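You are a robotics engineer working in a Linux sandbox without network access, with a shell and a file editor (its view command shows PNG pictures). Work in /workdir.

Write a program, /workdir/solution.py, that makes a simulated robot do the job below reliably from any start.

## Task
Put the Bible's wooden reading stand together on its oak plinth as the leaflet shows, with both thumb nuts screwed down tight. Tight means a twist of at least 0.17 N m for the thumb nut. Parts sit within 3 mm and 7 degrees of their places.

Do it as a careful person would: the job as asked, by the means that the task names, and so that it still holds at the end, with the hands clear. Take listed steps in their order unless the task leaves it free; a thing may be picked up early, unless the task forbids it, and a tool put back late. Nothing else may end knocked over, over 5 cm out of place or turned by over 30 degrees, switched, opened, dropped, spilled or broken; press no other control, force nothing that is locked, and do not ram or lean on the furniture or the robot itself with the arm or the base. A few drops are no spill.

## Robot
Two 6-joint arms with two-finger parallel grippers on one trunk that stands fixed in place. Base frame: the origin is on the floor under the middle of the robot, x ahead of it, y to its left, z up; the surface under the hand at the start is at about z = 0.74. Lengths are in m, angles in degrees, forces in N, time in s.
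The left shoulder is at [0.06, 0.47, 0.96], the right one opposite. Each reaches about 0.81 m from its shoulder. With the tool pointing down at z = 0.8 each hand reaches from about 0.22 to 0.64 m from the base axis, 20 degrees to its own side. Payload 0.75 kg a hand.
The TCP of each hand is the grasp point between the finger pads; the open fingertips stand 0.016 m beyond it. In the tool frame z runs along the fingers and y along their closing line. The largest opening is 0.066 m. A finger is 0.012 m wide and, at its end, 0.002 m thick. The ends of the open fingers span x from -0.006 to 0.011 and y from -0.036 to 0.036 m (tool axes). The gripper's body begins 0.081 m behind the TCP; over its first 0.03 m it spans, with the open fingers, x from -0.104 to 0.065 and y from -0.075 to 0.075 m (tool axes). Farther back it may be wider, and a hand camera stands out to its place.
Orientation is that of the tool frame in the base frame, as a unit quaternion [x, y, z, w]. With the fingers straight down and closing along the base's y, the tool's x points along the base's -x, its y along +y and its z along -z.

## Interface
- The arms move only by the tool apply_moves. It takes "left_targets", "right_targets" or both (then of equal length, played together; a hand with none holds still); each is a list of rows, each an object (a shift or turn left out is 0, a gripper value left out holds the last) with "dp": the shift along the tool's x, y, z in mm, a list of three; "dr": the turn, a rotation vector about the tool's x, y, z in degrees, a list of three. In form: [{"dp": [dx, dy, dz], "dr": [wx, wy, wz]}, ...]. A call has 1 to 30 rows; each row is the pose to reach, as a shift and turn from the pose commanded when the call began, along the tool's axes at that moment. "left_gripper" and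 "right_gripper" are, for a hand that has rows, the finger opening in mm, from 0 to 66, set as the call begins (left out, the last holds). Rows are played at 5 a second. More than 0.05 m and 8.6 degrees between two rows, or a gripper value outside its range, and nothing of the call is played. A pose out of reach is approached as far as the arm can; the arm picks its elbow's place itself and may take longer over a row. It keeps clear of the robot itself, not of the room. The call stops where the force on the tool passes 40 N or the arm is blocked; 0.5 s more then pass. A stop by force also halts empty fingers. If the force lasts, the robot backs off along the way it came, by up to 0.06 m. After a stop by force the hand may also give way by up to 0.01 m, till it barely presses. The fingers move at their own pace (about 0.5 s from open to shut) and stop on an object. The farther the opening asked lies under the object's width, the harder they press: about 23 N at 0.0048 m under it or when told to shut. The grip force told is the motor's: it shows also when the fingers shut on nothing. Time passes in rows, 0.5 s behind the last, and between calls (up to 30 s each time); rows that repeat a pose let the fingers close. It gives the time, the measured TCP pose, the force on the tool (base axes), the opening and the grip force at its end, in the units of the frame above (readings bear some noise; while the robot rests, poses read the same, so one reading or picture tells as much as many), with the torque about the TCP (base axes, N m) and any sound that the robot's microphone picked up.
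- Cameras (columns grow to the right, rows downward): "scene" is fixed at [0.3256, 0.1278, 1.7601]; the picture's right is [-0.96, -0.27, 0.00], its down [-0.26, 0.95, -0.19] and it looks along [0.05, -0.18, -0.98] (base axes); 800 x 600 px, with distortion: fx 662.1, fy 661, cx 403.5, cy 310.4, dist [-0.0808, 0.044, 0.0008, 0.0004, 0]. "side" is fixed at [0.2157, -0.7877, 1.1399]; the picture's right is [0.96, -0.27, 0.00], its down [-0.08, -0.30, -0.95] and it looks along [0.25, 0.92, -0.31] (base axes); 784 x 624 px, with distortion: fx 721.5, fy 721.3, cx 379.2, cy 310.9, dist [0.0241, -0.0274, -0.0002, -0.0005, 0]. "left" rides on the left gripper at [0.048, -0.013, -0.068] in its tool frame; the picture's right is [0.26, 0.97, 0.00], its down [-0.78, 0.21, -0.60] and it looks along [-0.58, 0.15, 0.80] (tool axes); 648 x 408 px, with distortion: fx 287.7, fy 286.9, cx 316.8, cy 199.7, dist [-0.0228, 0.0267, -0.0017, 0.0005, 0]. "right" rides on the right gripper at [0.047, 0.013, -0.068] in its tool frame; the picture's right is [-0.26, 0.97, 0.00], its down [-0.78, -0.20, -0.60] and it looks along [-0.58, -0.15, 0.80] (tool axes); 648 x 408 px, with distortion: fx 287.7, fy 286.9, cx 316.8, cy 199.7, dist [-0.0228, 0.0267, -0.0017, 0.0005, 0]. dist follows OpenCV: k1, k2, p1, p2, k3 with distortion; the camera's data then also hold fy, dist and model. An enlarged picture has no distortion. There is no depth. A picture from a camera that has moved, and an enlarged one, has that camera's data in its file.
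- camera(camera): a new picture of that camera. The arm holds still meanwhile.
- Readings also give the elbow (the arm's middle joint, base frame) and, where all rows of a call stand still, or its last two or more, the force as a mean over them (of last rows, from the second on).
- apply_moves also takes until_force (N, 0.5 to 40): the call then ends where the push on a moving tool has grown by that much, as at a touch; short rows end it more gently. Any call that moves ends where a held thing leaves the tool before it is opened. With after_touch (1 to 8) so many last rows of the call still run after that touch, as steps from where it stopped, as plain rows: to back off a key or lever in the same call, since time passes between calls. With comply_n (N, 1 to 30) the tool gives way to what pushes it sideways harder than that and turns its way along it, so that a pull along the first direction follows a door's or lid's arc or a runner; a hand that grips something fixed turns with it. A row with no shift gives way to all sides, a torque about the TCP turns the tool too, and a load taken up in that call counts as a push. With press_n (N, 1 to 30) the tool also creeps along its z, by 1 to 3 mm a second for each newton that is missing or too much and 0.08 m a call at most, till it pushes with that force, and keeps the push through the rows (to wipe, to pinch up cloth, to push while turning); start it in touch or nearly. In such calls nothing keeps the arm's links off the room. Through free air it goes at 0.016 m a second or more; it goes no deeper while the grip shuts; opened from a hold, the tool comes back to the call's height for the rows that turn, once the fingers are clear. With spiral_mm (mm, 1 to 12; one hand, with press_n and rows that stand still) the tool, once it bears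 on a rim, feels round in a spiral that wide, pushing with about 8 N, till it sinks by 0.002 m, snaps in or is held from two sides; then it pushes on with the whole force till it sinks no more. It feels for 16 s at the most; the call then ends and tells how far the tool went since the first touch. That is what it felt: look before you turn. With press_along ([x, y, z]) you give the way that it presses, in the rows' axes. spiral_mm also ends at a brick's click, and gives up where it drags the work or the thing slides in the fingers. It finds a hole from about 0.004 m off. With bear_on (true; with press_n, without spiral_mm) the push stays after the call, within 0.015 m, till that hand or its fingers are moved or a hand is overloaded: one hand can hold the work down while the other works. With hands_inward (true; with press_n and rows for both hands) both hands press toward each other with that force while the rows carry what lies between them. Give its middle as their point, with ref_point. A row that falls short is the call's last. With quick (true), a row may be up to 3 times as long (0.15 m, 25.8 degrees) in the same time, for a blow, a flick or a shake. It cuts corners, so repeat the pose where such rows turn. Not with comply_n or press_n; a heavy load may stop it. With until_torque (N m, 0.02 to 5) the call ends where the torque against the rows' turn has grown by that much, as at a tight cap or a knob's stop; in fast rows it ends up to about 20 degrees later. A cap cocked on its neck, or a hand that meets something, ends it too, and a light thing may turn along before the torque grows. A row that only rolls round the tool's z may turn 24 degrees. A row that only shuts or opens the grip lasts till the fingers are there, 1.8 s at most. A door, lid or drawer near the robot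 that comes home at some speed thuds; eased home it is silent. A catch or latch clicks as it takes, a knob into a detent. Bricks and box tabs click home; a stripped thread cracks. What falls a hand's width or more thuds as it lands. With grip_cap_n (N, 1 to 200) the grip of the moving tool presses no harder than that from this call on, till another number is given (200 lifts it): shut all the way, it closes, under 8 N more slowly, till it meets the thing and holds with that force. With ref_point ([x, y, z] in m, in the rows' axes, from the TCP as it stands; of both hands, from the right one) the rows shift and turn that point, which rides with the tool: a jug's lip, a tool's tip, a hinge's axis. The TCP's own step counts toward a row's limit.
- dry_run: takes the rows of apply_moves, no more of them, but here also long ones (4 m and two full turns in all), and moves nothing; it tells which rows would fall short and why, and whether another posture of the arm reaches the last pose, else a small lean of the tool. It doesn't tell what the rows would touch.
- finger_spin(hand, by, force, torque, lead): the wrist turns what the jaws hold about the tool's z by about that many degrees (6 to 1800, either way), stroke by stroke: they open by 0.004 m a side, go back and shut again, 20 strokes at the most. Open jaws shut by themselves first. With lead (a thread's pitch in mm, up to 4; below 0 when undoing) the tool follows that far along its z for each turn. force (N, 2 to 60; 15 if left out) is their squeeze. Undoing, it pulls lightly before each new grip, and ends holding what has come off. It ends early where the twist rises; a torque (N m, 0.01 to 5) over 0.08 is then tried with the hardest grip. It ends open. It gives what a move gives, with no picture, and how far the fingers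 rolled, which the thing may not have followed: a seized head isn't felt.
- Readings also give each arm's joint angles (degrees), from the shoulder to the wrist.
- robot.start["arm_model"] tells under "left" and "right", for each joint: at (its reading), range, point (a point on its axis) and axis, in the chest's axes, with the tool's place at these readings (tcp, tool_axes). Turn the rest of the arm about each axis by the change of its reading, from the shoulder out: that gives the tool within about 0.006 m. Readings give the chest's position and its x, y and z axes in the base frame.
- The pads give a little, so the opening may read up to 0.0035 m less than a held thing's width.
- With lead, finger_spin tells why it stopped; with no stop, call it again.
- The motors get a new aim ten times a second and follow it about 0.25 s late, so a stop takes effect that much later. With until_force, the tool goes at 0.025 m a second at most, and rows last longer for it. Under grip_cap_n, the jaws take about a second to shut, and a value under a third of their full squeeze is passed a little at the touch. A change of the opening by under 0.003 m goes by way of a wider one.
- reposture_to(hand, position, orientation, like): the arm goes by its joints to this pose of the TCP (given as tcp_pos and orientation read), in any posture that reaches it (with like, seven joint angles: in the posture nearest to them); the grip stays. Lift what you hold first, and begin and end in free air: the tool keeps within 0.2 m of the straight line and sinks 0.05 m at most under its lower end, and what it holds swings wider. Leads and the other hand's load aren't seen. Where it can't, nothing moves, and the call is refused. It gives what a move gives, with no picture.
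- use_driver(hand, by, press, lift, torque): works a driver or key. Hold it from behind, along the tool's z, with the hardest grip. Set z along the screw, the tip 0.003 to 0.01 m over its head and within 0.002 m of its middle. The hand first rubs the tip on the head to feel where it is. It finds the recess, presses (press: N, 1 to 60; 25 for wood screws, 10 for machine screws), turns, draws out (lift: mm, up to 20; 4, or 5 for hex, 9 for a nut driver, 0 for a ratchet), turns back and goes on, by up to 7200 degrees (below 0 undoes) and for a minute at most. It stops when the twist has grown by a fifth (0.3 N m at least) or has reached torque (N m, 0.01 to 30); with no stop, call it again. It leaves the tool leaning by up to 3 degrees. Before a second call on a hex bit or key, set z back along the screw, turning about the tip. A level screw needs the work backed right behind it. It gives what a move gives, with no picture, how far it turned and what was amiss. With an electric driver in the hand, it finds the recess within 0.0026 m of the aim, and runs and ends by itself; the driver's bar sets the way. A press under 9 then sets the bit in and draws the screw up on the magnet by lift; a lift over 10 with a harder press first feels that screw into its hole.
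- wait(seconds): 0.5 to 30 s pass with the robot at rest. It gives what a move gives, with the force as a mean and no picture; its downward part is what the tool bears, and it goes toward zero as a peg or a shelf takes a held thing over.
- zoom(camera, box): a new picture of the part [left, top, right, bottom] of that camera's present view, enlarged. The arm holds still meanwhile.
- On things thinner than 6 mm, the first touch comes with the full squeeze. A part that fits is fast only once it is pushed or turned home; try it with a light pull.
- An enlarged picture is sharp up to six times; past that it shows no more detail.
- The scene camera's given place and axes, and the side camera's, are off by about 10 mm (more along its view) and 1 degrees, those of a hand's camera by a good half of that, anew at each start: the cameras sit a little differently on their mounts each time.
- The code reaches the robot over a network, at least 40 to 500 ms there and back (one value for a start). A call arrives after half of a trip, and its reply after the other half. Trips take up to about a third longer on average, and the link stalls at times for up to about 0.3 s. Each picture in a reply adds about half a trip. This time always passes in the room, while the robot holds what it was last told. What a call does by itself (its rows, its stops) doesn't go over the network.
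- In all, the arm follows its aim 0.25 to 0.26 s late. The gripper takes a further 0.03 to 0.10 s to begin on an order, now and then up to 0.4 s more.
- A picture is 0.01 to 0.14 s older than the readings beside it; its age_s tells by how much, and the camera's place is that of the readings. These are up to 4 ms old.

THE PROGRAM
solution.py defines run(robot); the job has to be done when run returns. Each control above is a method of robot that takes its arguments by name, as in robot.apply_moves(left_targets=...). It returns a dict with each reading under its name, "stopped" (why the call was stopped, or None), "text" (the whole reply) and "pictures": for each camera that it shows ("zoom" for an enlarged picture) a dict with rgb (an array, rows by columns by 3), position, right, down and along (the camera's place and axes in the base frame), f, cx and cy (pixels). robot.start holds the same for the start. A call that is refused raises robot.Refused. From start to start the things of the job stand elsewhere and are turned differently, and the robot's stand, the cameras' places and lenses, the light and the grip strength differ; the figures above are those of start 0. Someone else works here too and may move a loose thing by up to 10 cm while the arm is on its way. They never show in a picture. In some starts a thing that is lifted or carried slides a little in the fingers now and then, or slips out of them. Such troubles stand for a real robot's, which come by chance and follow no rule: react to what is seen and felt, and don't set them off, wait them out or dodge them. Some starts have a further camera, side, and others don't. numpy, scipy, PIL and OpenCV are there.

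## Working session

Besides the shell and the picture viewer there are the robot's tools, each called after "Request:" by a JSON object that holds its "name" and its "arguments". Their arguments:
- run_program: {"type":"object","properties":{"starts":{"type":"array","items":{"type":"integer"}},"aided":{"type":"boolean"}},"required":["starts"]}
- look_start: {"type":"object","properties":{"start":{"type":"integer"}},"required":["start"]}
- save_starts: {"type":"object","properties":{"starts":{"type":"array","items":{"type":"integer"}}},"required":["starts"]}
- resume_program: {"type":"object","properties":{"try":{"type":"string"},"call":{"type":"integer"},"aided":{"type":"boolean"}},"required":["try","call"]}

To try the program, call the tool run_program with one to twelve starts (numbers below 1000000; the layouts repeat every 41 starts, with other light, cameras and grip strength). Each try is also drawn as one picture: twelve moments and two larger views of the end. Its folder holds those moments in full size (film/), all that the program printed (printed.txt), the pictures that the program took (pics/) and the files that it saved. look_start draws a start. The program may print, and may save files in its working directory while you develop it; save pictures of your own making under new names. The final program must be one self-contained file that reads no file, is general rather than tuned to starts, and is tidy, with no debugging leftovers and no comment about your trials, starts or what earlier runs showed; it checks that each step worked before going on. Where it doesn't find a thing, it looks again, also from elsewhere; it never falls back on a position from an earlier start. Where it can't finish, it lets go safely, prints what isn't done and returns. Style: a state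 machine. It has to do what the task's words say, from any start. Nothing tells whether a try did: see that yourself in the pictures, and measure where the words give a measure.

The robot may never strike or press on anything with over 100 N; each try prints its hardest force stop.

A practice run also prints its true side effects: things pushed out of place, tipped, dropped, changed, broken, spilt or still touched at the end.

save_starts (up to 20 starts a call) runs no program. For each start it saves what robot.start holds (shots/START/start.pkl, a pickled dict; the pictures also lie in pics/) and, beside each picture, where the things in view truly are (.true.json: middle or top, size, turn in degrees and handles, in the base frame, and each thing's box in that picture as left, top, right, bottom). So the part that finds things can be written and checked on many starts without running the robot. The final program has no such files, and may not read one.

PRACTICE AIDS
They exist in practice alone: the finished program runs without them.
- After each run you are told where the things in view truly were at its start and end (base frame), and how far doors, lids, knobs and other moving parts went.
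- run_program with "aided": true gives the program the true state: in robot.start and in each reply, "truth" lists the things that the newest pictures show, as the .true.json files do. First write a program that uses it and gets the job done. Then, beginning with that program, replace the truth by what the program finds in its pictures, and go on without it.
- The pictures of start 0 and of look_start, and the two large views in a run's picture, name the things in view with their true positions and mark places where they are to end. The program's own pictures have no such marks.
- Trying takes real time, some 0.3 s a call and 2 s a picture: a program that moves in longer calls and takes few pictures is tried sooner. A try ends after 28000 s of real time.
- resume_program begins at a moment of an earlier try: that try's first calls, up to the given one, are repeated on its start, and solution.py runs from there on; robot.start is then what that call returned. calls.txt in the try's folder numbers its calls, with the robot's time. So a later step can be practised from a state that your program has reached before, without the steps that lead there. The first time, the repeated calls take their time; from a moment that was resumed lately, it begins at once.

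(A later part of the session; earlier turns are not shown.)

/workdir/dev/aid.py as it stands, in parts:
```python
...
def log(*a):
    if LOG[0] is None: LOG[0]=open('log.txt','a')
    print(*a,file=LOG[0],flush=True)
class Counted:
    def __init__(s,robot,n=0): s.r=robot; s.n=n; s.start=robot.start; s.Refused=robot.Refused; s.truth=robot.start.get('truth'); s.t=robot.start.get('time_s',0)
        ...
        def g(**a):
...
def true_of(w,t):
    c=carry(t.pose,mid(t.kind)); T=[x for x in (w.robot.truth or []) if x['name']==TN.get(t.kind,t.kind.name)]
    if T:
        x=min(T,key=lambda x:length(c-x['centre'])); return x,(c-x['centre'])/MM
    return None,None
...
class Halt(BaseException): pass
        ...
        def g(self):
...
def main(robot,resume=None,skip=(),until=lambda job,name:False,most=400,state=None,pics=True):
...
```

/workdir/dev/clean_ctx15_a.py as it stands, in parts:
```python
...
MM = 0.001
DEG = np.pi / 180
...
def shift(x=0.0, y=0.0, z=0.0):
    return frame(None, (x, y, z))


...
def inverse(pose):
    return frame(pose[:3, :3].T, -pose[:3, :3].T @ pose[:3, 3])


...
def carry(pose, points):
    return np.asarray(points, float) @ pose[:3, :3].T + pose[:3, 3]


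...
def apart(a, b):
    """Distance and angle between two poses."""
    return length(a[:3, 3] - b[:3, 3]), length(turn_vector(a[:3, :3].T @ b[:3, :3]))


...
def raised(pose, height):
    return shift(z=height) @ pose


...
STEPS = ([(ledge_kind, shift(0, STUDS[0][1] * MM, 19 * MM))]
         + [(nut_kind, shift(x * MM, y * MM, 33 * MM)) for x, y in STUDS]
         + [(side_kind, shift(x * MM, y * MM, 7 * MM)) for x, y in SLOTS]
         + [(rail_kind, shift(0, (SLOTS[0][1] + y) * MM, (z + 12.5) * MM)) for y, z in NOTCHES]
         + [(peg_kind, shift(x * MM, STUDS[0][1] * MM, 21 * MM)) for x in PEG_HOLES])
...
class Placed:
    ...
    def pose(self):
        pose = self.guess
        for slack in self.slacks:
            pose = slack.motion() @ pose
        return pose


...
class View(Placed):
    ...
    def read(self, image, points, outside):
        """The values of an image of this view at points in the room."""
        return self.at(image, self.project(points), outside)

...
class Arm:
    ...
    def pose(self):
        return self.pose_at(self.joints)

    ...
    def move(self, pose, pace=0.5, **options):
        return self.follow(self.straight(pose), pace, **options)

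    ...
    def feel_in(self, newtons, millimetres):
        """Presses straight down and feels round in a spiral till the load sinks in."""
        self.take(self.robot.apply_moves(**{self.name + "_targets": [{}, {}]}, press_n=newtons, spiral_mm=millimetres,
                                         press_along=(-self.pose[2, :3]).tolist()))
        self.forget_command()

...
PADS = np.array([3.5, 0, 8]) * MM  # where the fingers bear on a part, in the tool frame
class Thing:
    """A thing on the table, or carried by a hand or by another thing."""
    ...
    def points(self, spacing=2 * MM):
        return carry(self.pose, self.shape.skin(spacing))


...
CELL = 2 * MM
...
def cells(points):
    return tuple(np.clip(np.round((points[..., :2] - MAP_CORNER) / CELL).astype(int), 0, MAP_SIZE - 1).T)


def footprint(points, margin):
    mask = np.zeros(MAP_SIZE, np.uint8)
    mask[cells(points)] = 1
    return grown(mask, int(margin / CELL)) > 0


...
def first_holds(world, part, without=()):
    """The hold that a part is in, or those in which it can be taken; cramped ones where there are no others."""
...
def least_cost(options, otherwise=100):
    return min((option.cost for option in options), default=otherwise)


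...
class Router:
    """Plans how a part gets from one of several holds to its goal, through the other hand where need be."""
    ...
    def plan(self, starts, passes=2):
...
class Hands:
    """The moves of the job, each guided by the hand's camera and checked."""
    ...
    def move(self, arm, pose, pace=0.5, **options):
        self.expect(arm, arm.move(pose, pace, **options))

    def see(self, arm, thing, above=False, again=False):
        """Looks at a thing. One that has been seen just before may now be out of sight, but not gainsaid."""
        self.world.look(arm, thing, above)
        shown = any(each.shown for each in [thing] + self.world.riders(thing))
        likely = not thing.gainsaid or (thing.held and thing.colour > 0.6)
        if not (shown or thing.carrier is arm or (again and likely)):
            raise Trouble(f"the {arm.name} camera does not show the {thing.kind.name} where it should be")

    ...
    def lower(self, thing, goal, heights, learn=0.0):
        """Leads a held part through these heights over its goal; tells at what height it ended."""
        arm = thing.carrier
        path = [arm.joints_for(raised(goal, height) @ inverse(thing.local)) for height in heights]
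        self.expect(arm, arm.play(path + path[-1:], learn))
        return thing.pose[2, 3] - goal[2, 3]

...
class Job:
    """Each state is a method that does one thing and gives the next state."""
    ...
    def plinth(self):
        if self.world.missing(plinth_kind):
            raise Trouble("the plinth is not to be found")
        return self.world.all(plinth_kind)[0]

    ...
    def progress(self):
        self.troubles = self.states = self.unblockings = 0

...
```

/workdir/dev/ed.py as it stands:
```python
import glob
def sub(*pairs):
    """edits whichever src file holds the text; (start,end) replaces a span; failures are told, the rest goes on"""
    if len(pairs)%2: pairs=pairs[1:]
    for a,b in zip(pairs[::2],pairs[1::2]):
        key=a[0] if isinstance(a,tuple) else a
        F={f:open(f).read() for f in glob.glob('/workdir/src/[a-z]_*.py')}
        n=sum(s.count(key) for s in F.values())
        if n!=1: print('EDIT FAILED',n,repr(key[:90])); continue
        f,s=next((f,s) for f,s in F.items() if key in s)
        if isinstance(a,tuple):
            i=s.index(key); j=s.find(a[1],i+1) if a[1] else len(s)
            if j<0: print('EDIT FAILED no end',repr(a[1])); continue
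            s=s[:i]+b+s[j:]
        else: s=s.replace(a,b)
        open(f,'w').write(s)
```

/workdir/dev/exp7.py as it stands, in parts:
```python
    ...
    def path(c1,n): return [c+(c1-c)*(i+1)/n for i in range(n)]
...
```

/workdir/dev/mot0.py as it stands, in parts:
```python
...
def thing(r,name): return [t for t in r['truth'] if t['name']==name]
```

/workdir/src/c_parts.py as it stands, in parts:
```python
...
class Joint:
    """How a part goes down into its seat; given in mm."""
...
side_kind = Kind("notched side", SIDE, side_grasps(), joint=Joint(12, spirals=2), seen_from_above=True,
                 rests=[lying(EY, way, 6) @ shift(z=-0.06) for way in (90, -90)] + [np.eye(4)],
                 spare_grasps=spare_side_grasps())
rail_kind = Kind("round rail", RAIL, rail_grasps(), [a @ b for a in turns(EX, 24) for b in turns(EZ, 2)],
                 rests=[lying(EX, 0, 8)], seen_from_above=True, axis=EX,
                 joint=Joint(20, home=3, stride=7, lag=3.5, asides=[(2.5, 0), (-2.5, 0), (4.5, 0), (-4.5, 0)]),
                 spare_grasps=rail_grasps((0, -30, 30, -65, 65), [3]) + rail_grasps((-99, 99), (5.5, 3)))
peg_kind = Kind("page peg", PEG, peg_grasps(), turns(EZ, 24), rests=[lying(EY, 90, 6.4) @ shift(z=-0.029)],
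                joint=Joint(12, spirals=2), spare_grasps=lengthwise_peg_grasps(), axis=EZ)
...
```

View /tmp/m.png

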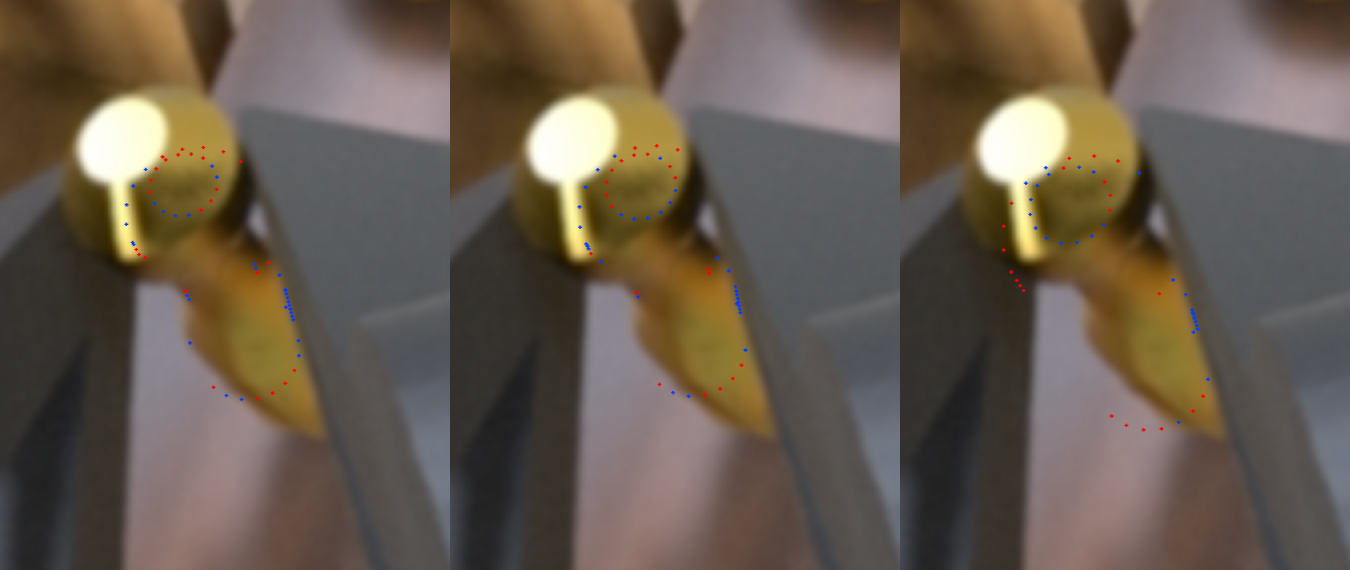

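```bash
cd /workdir; sed -n 36,331p src/d_fit.py
```

```text
class Body(Placed):
    """A shape in the room. One that is not measured only hides others."""

    def __init__(self, shape, guess, slacks=(), measured=True, margin=0.0):
        super().__init__(guess, slacks)
        self.shape, self.measured, self.margin = shape, measured, margin
        self.support, self.seen = 0.0, 0.0


def camera_pose(picture):
    axes = np.array([picture["right"], picture["down"], picture["along"]], float).T
    return rigid(frame(axes, picture["position"]))


class View(Placed):
    """A picture, with the pose that its camera is thought to have."""

    def __init__(self, picture, guess=None, slacks=(), mat=None):
        super().__init__(camera_pose(picture) if guess is None else guess, slacks)
        self.mat = mat
        self.focal = np.array([picture["f"], picture.get("fy", picture["f"])], float)
        self.centre = np.array([picture["cx"], picture["cy"]], float)
        self.distortion = np.array(picture.get("dist", np.zeros(5)), float)
        self.rgb = cv2.GaussianBlur(np.asarray(picture["rgb"], np.float32), (0, 0), 0.6)
        self.size = np.array(self.rgb.shape[1::-1])

    def pixels(self, local):
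        """Pixels of points given in the camera's frame; far off for those out of its field."""
        depth = np.maximum(local[..., 2], 1e-4)
        x, y = local[..., 0] / depth, local[..., 1] / depth
        k1, k2, p1, p2, k3 = self.distortion
        r2 = np.minimum(x * x + y * y, 2.5)
        radial = 1 + r2 * (k1 + r2 * (k2 + r2 * k3))
        bent = np.stack([x * radial + 2 * p1 * x * y + p2 * (r2 + 2 * x * x),
                         y * radial + 2 * p2 * x * y + p1 * (r2 + 2 * y * y)], -1)
        return np.clip(bent * self.focal + self.centre, -1e4, 1e4)

    def project(self, points):
        return self.pixels(carry(inverse(self.pose), points))

    def inside(self, pixels, border=3):
        return np.all((pixels >= border) & (pixels <= self.size - 1 - border), axis=-1)

    def sample(self, pixels):
        pixels = pixels.astype(np.float32)
        return cv2.remap(self.rgb, pixels[..., 0], pixels[..., 1], cv2.INTER_LINEAR,
                         borderMode=cv2.BORDER_REPLICATE)

    def read(self, image, points, outside):
        """The values of an image of this view at points in the room."""
        return self.at(image, self.project(points), outside)

    def at(self, image, pixels, outside):
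        u, v = np.moveaxis(np.clip(pixels.round().astype(int), 0, self.size - 1), -1, 0)
        return np.where(self.inside(pixels, 0), image[v, u], outside)

    def covered(self, bodies, border=0):
        """Where the picture shows these bodies."""
        mask = np.zeros(self.size[::-1], np.uint8)
        for body in bodies:
            placing = inverse(self.pose) @ body.pose
            for *_, corners in body.shape.solids:
                local = carry(placing, corners)
                if local[:, 2].max() > 0.005:
                    cv2.fillConvexPoly(mask, cv2.convexHull(self.pixels(local).round().astype(np.int32)), 1)
        return grown(mask, border) > 0

    def mat_tone(self):
        """The mat's colour: the least red of the large areas on the table."""
        xs, ys = np.meshgrid(np.arange(0.3, 0.7, 0.004), np.arange(-0.6, 0.4, 0.004))
        pixels = self.project(np.stack([xs, ys, np.full_like(xs, TABLE)], -1))
        tone = tones(self.sample(pixels))[self.inside(pixels)]
        tone = tone[tone[:, 2] > np.percentile(tone[:, 2], 75) - 0.6]
        middle = np.median(tone[tone[:, 0] <= np.percentile(tone[:, 0], 20)], axis=0)
        for _ in range(5):
            spread = np.linalg.norm((tone - middle)[:, :2], axis=1)
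            middle = np.median(tone[spread <= max(0.04, np.percentile(spread, 5))], axis=0)
        return middle

    def materials(self):
        """Each pixel's material, by its hue round the grey point beside the mat's colour."""
        tone = tones(self.rgb) - self.mat
        red, yellow = tone[..., 0] - 0.12, tone[..., 1] + 0.045
        hue, strength = np.arctan2(yellow, red) / DEG, np.hypot(red, yellow)
        grey = np.where(tone[..., 2] > -0.4, WHITE, BLACK)
        return np.select([strength < 0.06, (hue > 112) | (hue < -165), strength < np.where(grey == BLACK, 0.13, 0.08),
                          hue > 67, hue > 43, hue > -20], [grey, MAT, grey, BRASS, OAK, WALNUT], grey)

    def greys(self):
        """Where the picture has no colour, as on the robot itself, with a small border."""
        return grown(cv2.medianBlur((self.materials >= WHITE).astype(np.uint8), 3), 2) > 0

    def shows(self, material):
        """Where the picture may show a material; glare leaves brass almost white."""
        return (self.materials == material) | ((material == BRASS) & (self.rgb[..., :2].min(-1) > 245))

    def colour_match(self, body, others):
        """The share of a body's picture that has its colour."""
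        eye = self.pose[:3, 3]
        points = carry(body.pose, body.shape.skin(4 * MM))[::1 + len(body.shape.skin(4 * MM)) // 400]
        points = points[cast(eye, points, others)[0] > 1]
        found = self.read(self.shows(body.shape.material), points, -1)
        return float(np.sum(found == 1) / (np.sum(found >= 0) + 1e-9))


def grown(image, radius):
    return cv2.dilate(image, cv2.getStructuringElement(cv2.MORPH_ELLIPSE, (2 * radius + 1,) * 2))


def tones(rgb):
    """Colours as (log red/green, log green/blue, log brightness)."""
    logs = np.log(rgb + 8)
    return np.stack([logs[..., 0] - logs[..., 1], logs[..., 1] - logs[..., 2],
                     np.log(rgb.mean(-1) + 8)], -1)


def cast(eye, targets, bodies, shrink=0.0):
    """For rays from eye through targets: the first hit's range (1 at the target), material, normal."""
    reach = np.full(len(targets), np.inf)
    material = np.full(len(targets), MAT)
    normal = np.zeros((len(targets), 3))
    for body in bodies:
        pose = body.pose
        origin = carry(inverse(pose), eye)
        rays = (targets - eye) @ pose[:3, :3]
        ways = unit(rays)
        for planes, middle, radius, stuff, _ in body.shape.solids:
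            offset = middle - origin
            near = np.flatnonzero(offset @ offset - (ways @ offset) ** 2 < (radius + body.margin) ** 2)
            if not len(near):
                continue
            slopes = rays[near] @ planes[:, :3].T + 1e-12
            ranges = -(planes[:, :3] @ origin + planes[:, 3] + shrink - body.margin) / slopes
            entries = np.where(slopes < 0, ranges, -np.inf)
            entry = entries.max(1)
            hit = (entry < np.where(slopes > 0, ranges, np.inf).min(1)) & (entry > 0) & (entry < reach[near])
            reach[near[hit]], material[near[hit]] = entry[hit], stuff
            normal[near[hit]] = planes[entries[hit].argmax(1), :3] @ pose[:3, :3].T
    return reach, material, normal


class Edges:
    """The model edges that a view should show, and the picture's edges near each of them."""

    CHOICES = 4

    def __init__(self, view, bodies, slacks, radius):
        self.view = view
        camera = view.pose
        eye = camera[:3, 3]
        parts = []
        for index, body in enumerate(bodies):
            if body.measured:
                pose = body.pose
                points, tangents, pits = body.shape.edges(carry(inverse(pose), eye))
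                parts.append(np.hstack([carry(pose, points), tangents @ pose[:3, :3].T,
                                        pits @ pose[:3, :3].T, np.full((len(points), 1), index)]))
        arms = [body for body in bodies if body.shape.material == BLACK and not body.measured]
        things = [body for body in bodies if body not in arms]
        table = np.vstack(parts + [np.zeros((0, 10))])
        table = table[view.inside(view.project(table[:, :3]))]
        table = table[cast(eye, table[:, :3], things, 0.25 * MM)[0] > 1]
        points, tangents, pits = table[:, :3], table[:, 3:6], table[:, 6:9]
        distance = np.linalg.norm(points - eye, axis=1)
        outward = np.cross(unit(points - eye), tangents)
        squareness = np.linalg.norm(outward, axis=1)
        outward = unit(outward)
        aside = outward * np.maximum(0.7 * MM, 1.5 * distance / view.focal[0])[:, None]
        far_a, stuff_a, normal_a = cast(eye, points - aside, things)
        far_b, stuff_b, normal_b = cast(eye, points + aside, things)
        by_arm = ((cast(eye, points - aside, arms)[0] < far_a) | (cast(eye, points + aside, arms)[0] < far_b))

        contrast = COLOURS[stuff_b] - COLOURS[stuff_a]
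        differ = stuff_a != stuff_b
        pit = np.sum(pits * outward, 1)
        is_pit = ~differ & (np.abs(pit) > 0.15) & (stuff_a != MAT)
        gap = np.abs(np.minimum(far_a, 9) - np.minimum(far_b, 9)) * distance
        crease = ~differ & (stuff_a != MAT) & ((np.sum(normal_a * normal_b, 1) < 0.75) | (gap > 15 * MM))
        contrast[is_pit] = np.outer(-np.sign(pit[is_pit]), (0, 0, 0.3))
        weight = np.select([differ, is_pit, crease], [1.0, 0.6, 0.4]) * np.clip(squareness * 1.5, 0, 1)
        own = np.array([body.shape.material for body in bodies])[table[:, 9].astype(int)]
        weight[((stuff_a == BLACK) | (stuff_b == BLACK)) != (own == BLACK)] = 0
        if arms:
            weight[by_arm & view.read(view.greys, points, True)] = 0
        weight[(own == BLACK) & ~differ] = 0
        weight[np.minimum(far_a, far_b) < 1 - 8 * MM / distance] = 0

        tops = [np.isin(stuff, (OAK, WALNUT)) & (normal[:, 2] > 0.95)
                for stuff, normal in ((stuff_a, normal_a), (stuff_b, normal_b))]
        glossy = (tops[0] | tops[1]) & (eye[2] - points[:, 2] < 0.75 * distance)

        keep = weight > 0.1
        points, tangents, outward = points[keep], tangents[keep], outward[keep]
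        self.points, self.outward, self.weight, self.contrast = points, outward, weight[keep], contrast[keep]
        self.owner, self.shiny, self.glossy = table[keep, 9].astype(int), own[keep] == BRASS, glossy[keep]
        self.by_arm = by_arm[keep]  # where the arm's rough outline leaves open whether the edge shows
        self.pixels = view.project(points)
        self.along = unit(view.project(points + 1e-4 * tangents) - self.pixels)
        self.normal = self.along[:, ::-1] * (1, -1)
        growth = np.sum((view.project(points + 1e-4 * outward) - self.pixels) * self.normal, 1) / 1e-4
        self.normal *= np.sign(growth)[:, None]
        gradients = outward * np.abs(growth)[:, None]
        self.jacobian = np.zeros((len(points), 6 * len(slacks)))
        for k, slack in enumerate(slacks):
            sign = np.array([(slack in body.slacks) - (slack in view.slacks) for body in bodies])
            self.jacobian[:, 6 * k:6 * k + 6] = slack.effect(points, gradients) * sign[self.owner, None]
        self.offsets, self.strengths = self.search(radius)

    def search(self, radius):
        if not len(self.points):
            return np.zeros((0, self.CHOICES)), np.zeros((0, self.CHOICES))
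        steps = np.arange(-radius - 3, radius + 4)
        line = self.pixels[:, None] + steps[:, None] * self.normal[:, None]
        rgb = sum(self.view.sample(line + t * self.along[:, None]) for t in (-2, -1, 0, 1, 2)) / 5
        tone = tones(rgb)
        glare = self.shiny[:, None] * np.clip((rgb[..., 0] - 235) / 18, 0, 1)
        tone[..., 1] += glare * np.maximum(0.7 - tone[..., 1], 0)
        slope = np.linalg.norm(rgb[:, 2:] - rgb[:, :-2], axis=2)
        before, here, after = slope[:, 1:-3], slope[:, 2:-2], slope[:, 3:-1]
        peak = (here >= before) & (here > after) & self.view.inside(line[:, 3:-3])
        refined = steps[3:-3] + 0.5 * (before - after) / np.minimum(before - 2 * here + after, -1e-6)
        change = (tone[:, 6:] + tone[:, 5:-1] - tone[:, :-6] - tone[:, 1:-5]) / 2
        sharp = tone[:, 4:-2, 2] - tone[:, 2:-4, 2]
        trust = np.where(np.abs(self.contrast[:, 2:]) > 0.7, (1, 1, 0.3), (1, 1, 0.08))
        template = self.contrast * trust
        match = np.einsum("nsc,nc->ns", change, template) / (np.sum(template * self.contrast, 1) + 1e-9)[:, None]
        coloured = np.abs(self.contrast[:, :2]).sum(1) > 0
        shading = np.where(self.contrast[:, 2:] == 0, np.abs(sharp), sharp * np.sign(self.contrast[:, 2:]))
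        strength = np.where(coloured[:, None], np.minimum(match * 1.6, 1) * np.minimum(here / 14, 1),
                            (shading - 0.03) / 0.14)
        washed_out = 0.7 * self.glossy[:, None] * np.clip((np.abs(sharp) - 0.03) / 0.14, 0, 1)
        strength = np.clip(strength, washed_out, 1) * peak
        if self.by_arm.any():
            strength[self.by_arm] *= ~self.view.at(self.view.greys, line[self.by_arm, 3:-3], True)
        rank = strength * (0.7 + 0.3 * here / (here.max(1, keepdims=True) + 1e-9))
        best = np.argsort(-rank * (1 - 0.3 * np.abs(steps[3:-3]) / radius), axis=1)[:, :self.CHOICES]
        return np.take_along_axis(refined * peak, best, 1), np.take_along_axis(rank, best, 1)


def settle(jacobian, weight, offsets, strengths, values, starts, widths):
    """Pulls each start to the nearest pose at which model and picture edges meet; gives the best."""
    size = len(values)
    steps = starts - values
    for width in widths:
        misses = offsets - (steps @ jacobian.T)[:, :, None]
        votes = strengths * np.exp(-0.5 * np.minimum((misses / width) ** 2, 40))
        total = votes.sum(2)
        miss = (votes * misses).sum(2) / total.clip(1e-9)
        trust = weight * total / (total + 0.2) / (2 * width ** 2)
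        information = (jacobian.T * trust[:, None]) @ jacobian + np.eye(size)
        pull = (trust * miss) @ jacobian - (values + steps)
        steps = steps + np.linalg.solve(information, pull[:, :, None])[:, :, 0]
    misses = offsets - (steps @ jacobian.T)[:, :, None]
    agreement = (strengths * np.exp(-0.5 * np.minimum((misses / max(1.5, widths[-1])) ** 2, 40))).max(2)
    best = np.argmax(agreement @ weight - 0.7 * np.sum((values + steps) ** 2, 1))
    return values + steps[best], agreement[best], information[best]


def fit(sights, radius=30):
    """Moves the slacks of (view, bodies) pairs till the shapes lie on the pictures' edges.

    Each body is left with how much of its edges was in sight (seen) and the share
    of those that the pictures bear out (support). A long thing's sides fit anywhere
    along it, so its support is never much more than that of its ends.
    """
    bodies = list(dict.fromkeys(body for _, shown in sights for body in shown))
    slacks = list(dict.fromkeys(s for placed in [view for view, _ in sights] + bodies for s in placed.slacks))
    random = np.random.default_rng(1)
    for reach in [r for r in (radius, radius // 2) if r > 8] + [8, 4]:
        found = [Edges(view, shown, slacks, reach) for view, shown in sights]
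        jacobian, weight, offsets, strengths, outward, by_arm = (
            np.concatenate([getattr(edges, name) for edges in found])
            for name in ("jacobian", "weight", "offsets", "strengths", "outward", "by_arm"))
        values = np.concatenate([slack.value for slack in slacks])
        starts = values[None]
        if reach > 8 and len(weight):
            scatter = random.normal(size=(15, len(values)))
            moved = np.sqrt(np.mean((scatter @ jacobian.T) ** 2))
            starts = np.vstack([starts, values + scatter * min(1.2, 0.45 * reach / (moved + 1e-9))])
        widths = np.geomspace(reach / 3.5, max(0.9, reach / 14), 9)
        values, agreement, information = settle(jacobian, weight, offsets, strengths, values, starts, widths)
        doubt = np.linalg.inv(information)
        for k, slack in enumerate(slacks):
            own = slice(6 * k, 6 * k + 6)
            slack.value, slack.doubt = values[own], doubt[own, own]
    owners = np.array([bodies.index(shown[k]) for edges, (_, shown) in zip(found, sights) for k in edges.owner])
    for index, body in enumerate(bodies):
        mine = ~by_arm & (owners == index)
        body.seen = float(weight[mine].sum())
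        overall = float(agreement[mine] @ weight[mine]) / (body.seen + 1e-9)
        ends = weight[mine] * (outward[mine] @ body.pose[:3, 0]) ** 2
        body.support = min(overall, 0.13 + float(agreement[mine] @ ends + 3 * overall) / (ends.sum() + 3))
```

```bash
cd /workdir/runs; for d in 03[3-9]* 04[0-9]*; do [ -f $d/log.txt ] && awk -v d=$d '/== .*(approach|hand_over) pe/{h=$0; sub(/.* pe /,"",h); sub(/ at p.*/,"",h)} /spiral_mm/{s=$0; sub(/.*press_along=\[[^]]*\]/,"",s); sp=1} /SINK/{ if($3=="pe" && (sp||$4=="False")) print d,h,$2,$4,$5,$6,$7,$8,$9,$10,$11,$12,(sp?substr(s,1,110):"-"); sp=0}' $d/log.txt; done | cut -c1-250; echo; for d in 04[2-9]*; do [ -f $d/log.txt ] && awk -v d=$d '/== .*(approach|hand_over) pe/{h=$0; sub(/.* pe /,"",h); sub(/ at p.*/,"",h)} /FIH .* pe/{print d,h,$0} /SITS .* pe/{print "      ",$0}' $d/log.txt; done | cut -c1-170 | tail -70
```

```text
035_start5 r[3 0 24 t48 c3.7] #660 True [-0.7 -0.9 13.2] [-0.7 -0.1 -0.5]    the right tool went since the first touch: [-0.0022, -0.0007, -0.0118] | stopped in row 2 (right hand): it sa
035_start5 r[1 0 53 t35 c4.0] #710 True [-0.1 -0.1 14.3] [ 3.1 0.2 -8.1]   the right tool went since the first touch: [0.0027, -0.002, -0.0141] | stopped in row 2 (right hand): it sank
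036_start5 r[3 0 24 t48 c2.7] #737 False [ 0.3 -0.4 15.9] [0.4 0.8 9. ]  the right tool went since the first touch: [0.0001, 0.0003, -0.0005]
036_start5 r[3 0 24 t48 c2.7] #750 False [ 0.1 -0.6 13.4] [0.9 0.5 8.9]   the right tool went since the first touch: [-0.0001, 0.0003, -0.0005]
036_start5 r[3 0 24 t48 c2.7] #758 False [ 0.3 -0. 12.7] [ 1.3 0.5 11.5] -
036_start5 r[3 0 24 t48 c2.7] #767 False [-0.1 -0.3 14.1] [ 0.4 1.4 10.2]  -
036_start5 r[3 0 24 t48 c2.7] #776 False [ 0.4 0.4 15.3] [ 2.3 -1.3 9.8] -
036_start5 r[3 0 24 t48 c2.7] #784 False [ 0.3 0.4 15.1] [-0.7 0.6 10. ] -
036_start5 r[3 0 24 t48 c2.7] #792 False [ 0.3 -0.4 13.9] [ 0.4 0.6 11.6] -
036_start5 r[3 0 24 t48 c2.7] #801 False [ 0.2 0.3 14.9] [ 0.5 0.4 11.4] -
036_start5 r[3 0 24 t48 c2.7] #821 False [ 0.1 -0.3 13.6] [ 0.4 -0.5 9.7]  the right tool went since the first touch: [-0.0031, -0.0003, -0.0021]
036_start5 r[3 0 24 t48 c2.7] #835 False [-1.3 -0.2 12.3] [-0.8 8.5 6.4]    the right tool went since the first touch: [-0.0017, 0.0077, -0.0031]
036_start5 r[1 0 23 t48 c1.7] #927 False [-0.8 -0.3 14.2] [-0.4 -0. 12.4]    the right tool went since the first touch: [-0.002, -0.0007, -0.0005]
036_start5 r[1 0 23 t48 c1.7] #938 False [-0.4 -0.5 13.7] [-1.5 2.9 9.2]    the right tool went since the first touch: [-0.0025, 0.0018, -0.0012]
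036_start5 r[1 0 23 t48 c1.7] #948 False [ 0.1 0.5 15. ] [ 0.2 -1.3 -
036_start5 r[1 0 23 t48 c1.7] #959 False [ 0.4 0.3 13. ] [ 0.8 1.5 -
036_start5 r[1 0 23 t48 c1.7] #967 False [-0.4 0.1 14.5] [ 1.2 1.3 12.2]  -
036_start5 r[1 0 23 t48 c1.7] #976 False [ 0. 0.4 14. ] [-0.4 1.4 10.6] -
036_start5 r[1 0 23 t48 c1.7] #984 False [ 0.5 -0. 14.6] [ 2. 1.2 10.5] -
036_start5 r[1 0 23 t48 c1.7] #993 False [-0.2 0.2 13.7] [-0.1 0.3 11.4]   -
036_start5 r[1 0 23 t48 c1.7] #1048 False [-1. 0.2 13.8] [-3.5 6.6 10.1]    the right tool went since the first touch: [-0.0049, 0.0059, -0.0029]
037_start14 r[1 0 53 t35 c3.3] #828 True [-0.4 0. 14.3] [ 0.5 -1. 0.9]   the right tool went since the first touch: [-0.002, -0.0001, -0.005]
037_start41 l[-1 0 23 t48 c1.3] #587 True [ 1.4 1.5 13.7] [ 1.7 -1.3 -0.7]  the left tool went since the first touch: [-0.0009, 0.0017, -0.0122] | stopped in row 2 (left hand): it sank 
037_start47 l[-1 0 23 t48 c1.3] #605 True [ 0.1 -0.1 13.4] [-0. 0.7 1. ]  the left tool went since the first touch: [-0.0012, 0.002, -0.0109] | stopped in row 2 (left hand): it sank a
037_start49 r[1 0 23 t48 c1.5] #716 True [-0.3 -0.5 14.4] [2.9 4.6 0.4]    the right tool went since the first touch: [-0.0014, 0.0015, -0.0095] | stopped in row 2 (right hand): it san
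037_start49 r[1 0 23 t48 c1.5] #727 True [-0.3 -0.3 14.2] [-0. -1.2 1.2]    the right tool went since the first touch: [-0.0014, -0.0007, -0.0098] | stopped in row 2 (right hand): it sa
037_start49 r[1 0 23 t48 c1.5] #791 True [ 0.8 -1.3 14.4] [-2.3 -2.4 1.3]   the right tool went since the first touch: [-0.0046, -0.0038, -0.0017]
038_start14 r[-2 0 53 t48 c4.4] #654 True [-0. -0.4 14.5] [-1.5 -3.7 -8.9]    the right tool went since the first touch: [-0.0044, -0.0021, -0.008] | stopped in row 2 (right hand): it san
038_start14 r[1 0 53 t35 c4.7] #730 True [-0.3 0.4 14.1] [ 1.7 -6.9 -2.1]   the right tool went since the first touch: [-0.0004, -0.0082, -0.0141] | stopped in row 2 (right hand): it sa
038_start14 r[1 0 53 t35 c4.7] #753 False [ 0.1 0.2 14.3] [ 0.7 -8.7 9.3]  the right tool went since the first touch: [-0.0011, -0.0105, -0.002]
038_start43 l[-1 0 23 t48 c1.0] #643 True [ 0.1 -0. 13.5] [-0.7 1.6 3.9]   the left tool went since the first touch: [-0.0017, 0.0038, -0.0094] | stopped in row 2 (left hand): it sank 
038_start51 r[-1 0 23 t52 c2.2] #736 True [ 0.4 0.5 15.2] [-4.5 -0.1 0.3]   the right tool went since the first touch: [-0.007, -0.0023, -0.0125] | stopped in row 2 (right hand): it san
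041_start59 r[-1 0 24 t35 c0.7] #598 True [-0.5 -0. 15.3] [ 0.6 -0. 1.3]   the right tool went since the first touch: [0.0, -0.0002, -0.0102] | stopped in row 2 (right hand): it sank a
041_start61 r[-1 0 23 t52 c3.7] #622 True [-0.1 -0.4 14.4] [-1.4 -0.1 -0.4]    the right tool went since the first touch: [-0.0021, 0.0009, -0.0009]
042_start62 r[4 0 54 t58 c5.8] #1077 True [ 2. -0.1 14.5] [ 2.3 3.1 -2.5]  the right tool went since the first touch: [0.0003, 0.0016, -0.0036]
042_start63 l[-1 0 24 t35 c0.7] #612 True [-1. 0.4 13.8] [ 1.1 -1.9 1. ]  the left tool went since the first touch: [-0.0001, -0.0005, -0.0109] | stopped in row 2 (left hand): it sank
042_start64 r[-1 0 23 t52 c1.7] #688 True [-1.2 -0.6 13.9] [ 0.1 -0.5 -2.7]   the right tool went since the first touch: [-0.0003, 0.0, -0.0104] | stopped in row 2 (right hand): it sank a
042_start67 l[-1 0 23 t48 c1.0] #644 True [ 0.4 0.5 13.7] [ 2.2 -1.3 0.2]  the left tool went since the first touch: [0.0005, 0.0003, -0.0109] | stopped in row 2 (left hand): it sank a
042_start69 l[-1 0 24 t35 c0.7] #644 False [-0.2 0. 14.7] [ 2.1 -1.8 11.8]   the left tool went since the first touch: [0.0001, 0.0013, -0.0015]
042_start69 l[-1 0 24 t35 c0.7] #656 False [-1.4 -3. 21. ] [ 1. -4.4 13.2]  the left tool went since the first touch: [0.0002, 0.0002, -0.0008]
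042_start69 l[-1 0 24 t35 c0.7] #666 False [-1.1 -0.4 13.9] [-4.4 -4.3 13.9]   -
042_start69 l[-2 0 53 t48 c3.5] #711 True [ 0.1 0.5 13. ] [ 2.8 -4.5  the left tool went since the first touch: [-0.0003, -0.0001, -0.002]
043_start62 r[2 0 53 t48 c4.9] #694 True [-0.3 0.5 13.7] [ 1.5 2.6 -2.9]   the right tool went since the first touch: [0.0001, 0.0007, -0.0039]
043_start68 r[-1 0 23 t58 c1.9] #619 True [-0.5 -0.3 13.2] [-0.7 -0.3 0. ]   the right tool went since the first touch: [0.0, -0.0007, -0.0105] | stopped in row 2 (right hand): it sank a
043_start71 r[1 0 23 t48 c2.2] #676 True [-0.4 0.4 14.2] [ 6.1 -3.8 3.1]   the right tool went since the first touch: [-0.0007, -0.0048, -0.0063]
043_start71 r[1 0 23 t48 c2.4] #785 True [-0.2 0.2 14. ] [ 3.1 4.7 -5.2]  the right tool went since the first touch: [0.001, 0.0049, -0.0157] | stopped in row 2 (right hand): it sank 
043_start71 r[1 0 23 t48 c2.4] #874 True [ 0.3 0.3 14.4] [ 5.7 3. -3.8]  the right tool went since the first touch: [0.002, 0.0005, -0.0118] | stopped in row 2 (right hand): it sank 
043_start73 l[-1 0 24 t35 c0.7] #708 True [ 1. -0.8 15.4] [ 0.5 -2. 0.2]  the left tool went since the first touch: [-0.0004, 0.0003, -0.0109] | stopped in row 2 (left hand): it sank 
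043_start74 l[-1 0 23 t48 c1.0] #643 True [ 0.6 0.1 15.3] [-1.6 1.5 0.5]   the left tool went since the first touch: [-0.0018, 0.0046, -0.0122] | stopped in row 2 (left hand): it sank 
043_start75 r[1 0 23 t48 c2.5] #670 True [ 0.3 0.5 16. ] [0.1 4.2 4.6]  the right tool went since the first touch: [-0.0007, 0.0013, -0.0071] | stopped in row 2 (right hand): it san
043_start75 l[-4 0 54 t58 c8.1] #711 False [ 1.4 -0.8 17.8] [ 3.3 -7.8 7.1]  the left tool went since the first touch: [0.0015, -0.0005, -0.0061]
043_start75 l[-4 0 54 t58 c8.1] #726 True [1.1 2.2 9.3] [-4.6 -3.5 0.3]    the left tool went since the first touch: [-0.0058, 0.0012, -0.0067] | stopped in row 2 (left hand): it sank 
044_start76 l[-1 0 23 t48 c1.1] #691 True [ 0.4 -0.4 14.4] [ 1.3 -0.5 -0.1]  the left tool went since the first touch: [0.0007, 0.001, -0.0111] | stopped in row 2 (left hand): it sank an
044_start76 r[3 0 24 t48 c3.5] #765 True [-0.3 -0.3 14.6] [-2.5 -4.6 1. ]   the right tool went since the first touch: [-0.005, -0.0054, -0.0005]
044_start77 l[-1 0 24 t35 c0.7] #708 True [ 0.2 0.3 13.2] [ 1.8 -2. 0.3]  the left tool went since the first touch: [0.0001, 0.0009, -0.0116] | stopped in row 2 (left hand): it sank a
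044_start77 r[1 0 23 t48 c2.5] #758 True [-1.1 0.6 14.1] [0.5 3.6 1.4]    the right tool went since the first touch: [-0.0004, 0.0012, -0.0096] | stopped in row 2 (right hand): it san
044_start78 l[-3 0 23 t58 c3.5] #585 True [ 0.7 1.6 11.7] [-0.3 -0.3 -2.1]   the left tool went since the first touch: [-0.0008, 0.007, -0.0146] | stopped in row 2 (left hand): it sank a
044_start80 l[-1 0 23 t48 c1.0] #611 False [-0.2 0.3 15. ] [ 3.4 -6.7 12.7]  the left tool went since the first touch: [0.0002, -0.0011, -0.0003]
044_start80 l[-1 0 23 t48 c1.0] #623 False [-1.5 1.8 8.4] [ 9.1 -7.1 11.5]   the left tool went since the first touch: [-0.0005, 0.0005, -0.0002]
044_start80 r[1 0 23 t48 c2.5] #685 False [ 0.4 -0.4 14.2] [ 0.9 10.7 11.2]  the right tool went since the first touch: [-0.0039, 0.0077, -0.0008]
044_start82 l[-1 0 23 t48 c1.0] #561 True [-0.4 -0.5 14.6] [ 1.8 -1.4 -0.5]   the left tool went since the first touch: [-0.0001, 0.001, -0.0117] | stopped in row 2 (left hand): it sank a

049_start40 r[1 0 23 t48 c2.1]   FIH #615 pe [ 0.5 -0.1 -0.3] [0.2 0.3 0.2] err [  7. -17.   1.]
         SITS #615 pe True  [0.8 0.3 1.1]
049_start40 r[1 0 23 t48 c2.3]   FIH #665 pe [ 0.3  0.  -0. ] [-0.   0.3 -0. ] err [  8. -18.  -0.]
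         SITS #665 pe True  [ 1.  -0.1 -0.2]
049_start81 r[1 0 23 t48 c2.1]   FIH #615 pe [-0.2 -0.4 -0.5] [ 0.4 -1.1  0.5] err [  5. -10.   0.]
         SITS #615 pe True  [-0.2 -0.   0.2]
049_start81 r[1 0 23 t48 c2.3]   FIH #663 pe [ 1.2 -0.4 -1.4] [0.6 0.1 0.6] err [  5. -10.   1.]
         SITS #663 pe True  [ 0.5 -0.4  1.1]
```

```bash
cd /workdir/dev; cat > /tmp/e.py <<'E'
from ed import sub
sub('''    def __init__(self, entry, home=4.8, play=12, stride=3.5, lag=3, spirals=0, asides=AROUND):''','''    def __init__(self, entry, home=4.8, play=12, stride=3.5, lag=3, spirals=(), asides=AROUND):''')
sub('''        self.spirals = spirals  # in how many tries it may be felt in
        self.aims = np.array([(0, 0), (0, 0), *asides]) * MM  # where it is tried, from where its seat is seen
''','''        aims = np.array([(0, 0), (0, 0), *asides]) * MM  # where it is tried, from where its seat is seen
        self.tries = list(itertools.zip_longest(aims, spirals))  # and in how wide a spiral it may be felt in there
''')
sub('''joint=Joint(12, spirals=2), seen_from_above=True,''','''joint=Joint(12, spirals=[3.5] * 2), seen_from_above=True,''')
sub('''joint=Joint(12, spirals=2), spare_grasps=lengthwise''','''joint=Joint(12, spirals=[1.2] * 8), spare_grasps=lengthwise''')
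sub('''        for count, aim in enumerate(joint.aims):''','''        for count, (aim, spiral) in enumerate(joint.tries):''')
sub('''self.sink(thing, goal, count < joint.spirals)''','''self.sink(thing, goal, spiral)''')
sub('''    def sink(self, thing, goal, feel):
        """Lowers a part from just over its seat, and may feel it in from the rim; tells whether it went in."""''','''    def sink(self, thing, goal, spiral):
        """Lowers a part from just over its seat, and may feel it in from the rim; tells whether it went in."""''')
sub('''                if feel:
                    self.lower(thing, goal, [height - MM])
                    thing.carrier.feel_in(7, 3.5)''','''                if spiral:
                    self.lower(thing, goal, [height - MM])
                    thing.carrier.feel_in(7, spiral)''')
sub('''        """What ranks the parts for a step: one that lies on the plinth comes first."""
        beside = not footprint(self.plinth.points(), CELL)[cells(part.points())].any()
        distance = apart(part.pose, self.plinth.pose @ self.goal)[0]
        return beside, least_cost(first_holds(self.world, part)) + 10 * distance''','''        """What ranks the parts for a step: one on the plinth comes first, then a loose one, which may roll away."""
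        beside = not footprint(self.plinth.points(), CELL)[cells(part.points())].any()
        distance = apart(part.pose, self.plinth.pose @ self.goal)[0]
        return beside, least_cost(first_holds(self.world, part)) + 10 * distance + 8 * (part.carrier is not None)''')
E
./py /tmp/e.py; awk 'length>120{print FILENAME": "FNR}' ../src/*.py; grep -n "aims\|spirals" ../src/*.py; sed -n 18,30p ../src/c_parts.py
cat > exp11.py <<'E'
from aid import *
CFG={'A':[3.5]*2,'B':[1.2]*8,'C':[2.0]*8}
def pegtest(robot,n=9,order='ABC'):
    seed=int(abs(robot.start['left_tcp_pos'][0])*1e4); rng=np.random.default_rng(seed)
    st=dict(k=0,head=seed%2==0,tries=0)
    _end=Router.endings
    def endings(self,arm,grasps,drop=0.0):
        if self.kind is peg_kind: grasps=[g for g in grasps if (carry(g.pose,PADS)[2]>.04)==st['head'] and -g.pose[2,2]<np.cos(31*DEG)]
        return _end(self,arm,grasps,drop)
    Router.endings=endings
    _sink=Hands.sink
    def sink(self,*a): st['tries']+=1; return _sink(self,*a)
    Hands.sink=sink
    _ins=Job.insert
    def insert(self):
        part,arm,w=self.part,self.part.carrier,self.world
        if part.kind is not peg_kind: return _ins(self)
        if st['k']>=2*n: raise Halt
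        c=order[(st['k']+seed//2)%len(order)]; part.kind.joint=Joint(12,spirals=CFG[c]); st['k']+=1; st['tries']=0
        a=rng.uniform(0,2*np.pi); r=rng.uniform(.6,2.0); bias=r*np.array([np.cos(a),np.sin(a)])*MM
        self.progress(); out='in'; t0=w.robot.t; g=inverse(part.local)
        try: self.hands.insert(part,self.plinth,shift(*bias)@self.goal@self.plan.pose)
        except Trouble as e: out=str(e)[13:30]; raise
        finally:
            x,_=true_of(w,part)
            o='PEG %s %s %s t%d%s bias%.1f tries%d %s est%.1f'%(c,arm.name[0],'head' if carry(g,PADS)[2]>.04 else 'body',np.degrees(np.arccos(-g[2,2])),'+-'[int(g[2,0]<0)],r,st['tries'],out,(part.pose-self.plinth.pose@self.goal)[2,3]/MM)+(' foot%d tilt%s'%(round(x['foot_top_z'][0]*1000)-761,x['tilt']) if x else '')+' #%d'%w.robot.n
            log(o)
            if st['k']==n: st['head']=not st['head']
        self.hands.move(arm,raised(arm.pose,.03),.25); self.hands.see(arm,part)
        return self.route
    Job.insert=insert
    main(robot,skip=(3,4,5,6,7),pics=False,until=lambda j,nm:nm=='recover' and j.troubles>3)
E
cat > ../solution.py <<'E'
import sys; sys.path.insert(0,'/workdir/dev')
from exp11 import *
def run(robot):
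    pegtest(robot)
E
python3 -c "
import sys; sys.path.insert(0,'/workdir/dev')
from exp11 import *
print(peg_kind.joint.tries, side_kind.joint.tries, rail_kind.joint.tries)"
```

```text
../src/c_parts.py:259:    def __init__(self, entry, home=4.8, play=12, stride=3.5, lag=3, spirals=(), asides=AROUND):
../src/c_parts.py:265:        aims = np.array([(0, 0), (0, 0), *asides]) * MM  # where it is tried, from where its seat is seen
../src/c_parts.py:266:        self.tries = list(itertools.zip_longest(aims, spirals))  # and in how wide a spiral it may be felt in there
../src/c_parts.py:290:side_kind = Kind("notched side", SIDE, side_grasps(), joint=Joint(12, spirals=[3.5] * 2), seen_from_above=True,
../src/c_parts.py:298:                joint=Joint(12, spirals=[1.2] * 8), spare_grasps=lengthwise_peg_grasps(), axis=EZ)


def ledge_shape():
    shape = Shape(WALNUT)
    shape.box((-120, -19, 0), (120, 19, 14))
    for x, _ in STUDS:
        shape.ring(np.array([x, 0, 14]), EZ, 4.5, pit=True)
    for x in PEG_HOLES:
        shape.ring(np.array([x, 0, 14]), EZ, 5.0, pit=True)
    return shape


def nut_shape():
[(array([0., 0.]), 1.2), (array([0., 0.]), 1.2), (array([0.002, 0.   ]), 1.2), (array([-0.002,  0.   ]), 1.2), (array([0.001, 0.002]), 1.2), (array([-0.001, -0.002]), 1.2), (array([-0.001,  0.002]), 1.2), (array([ 0.001, -0.002]), 1.2)] [(array([0., 0.]), 3.5), (array([0., 0.]), 3.5), (array([0.002, 0.   ]), None), (array([-0.002,  0.   ]), None), (array([0.001, 0.002]), None), (array([-0.001, -0.002]), None), (array([-0.001,  0.002]), None), (array([ 0.001, -0.002]), None)] [(array([0., 0.]), None), (array([0., 0.]), None), (array([0.003, 0.   ]), None), (array([-0.003,  0.   ]), None), (array([0.005, 0.   ]), None), (array([-0.005,  0.   ]), None)]
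```

```bash
cd /workdir/dev; python3 - <<'E'
s=open('exp11.py').read()
s=s.replace("    Job.insert=insert\n","""    Job.insert=insert
    _ch=Job.choose
    def choose(self):
        for k in (3,4,5,6,7): self.seated.setdefault(k,Thing(STEPS[k][0],np.eye(4)))
        return _ch(self)
    Job.choose=choose
""")
open('exp11.py','w').write(s)
E
python3 -c "
import sys; sys.path.insert(0,'/workdir/dev')
from exp11 import *"
```

```text
(no output)
```

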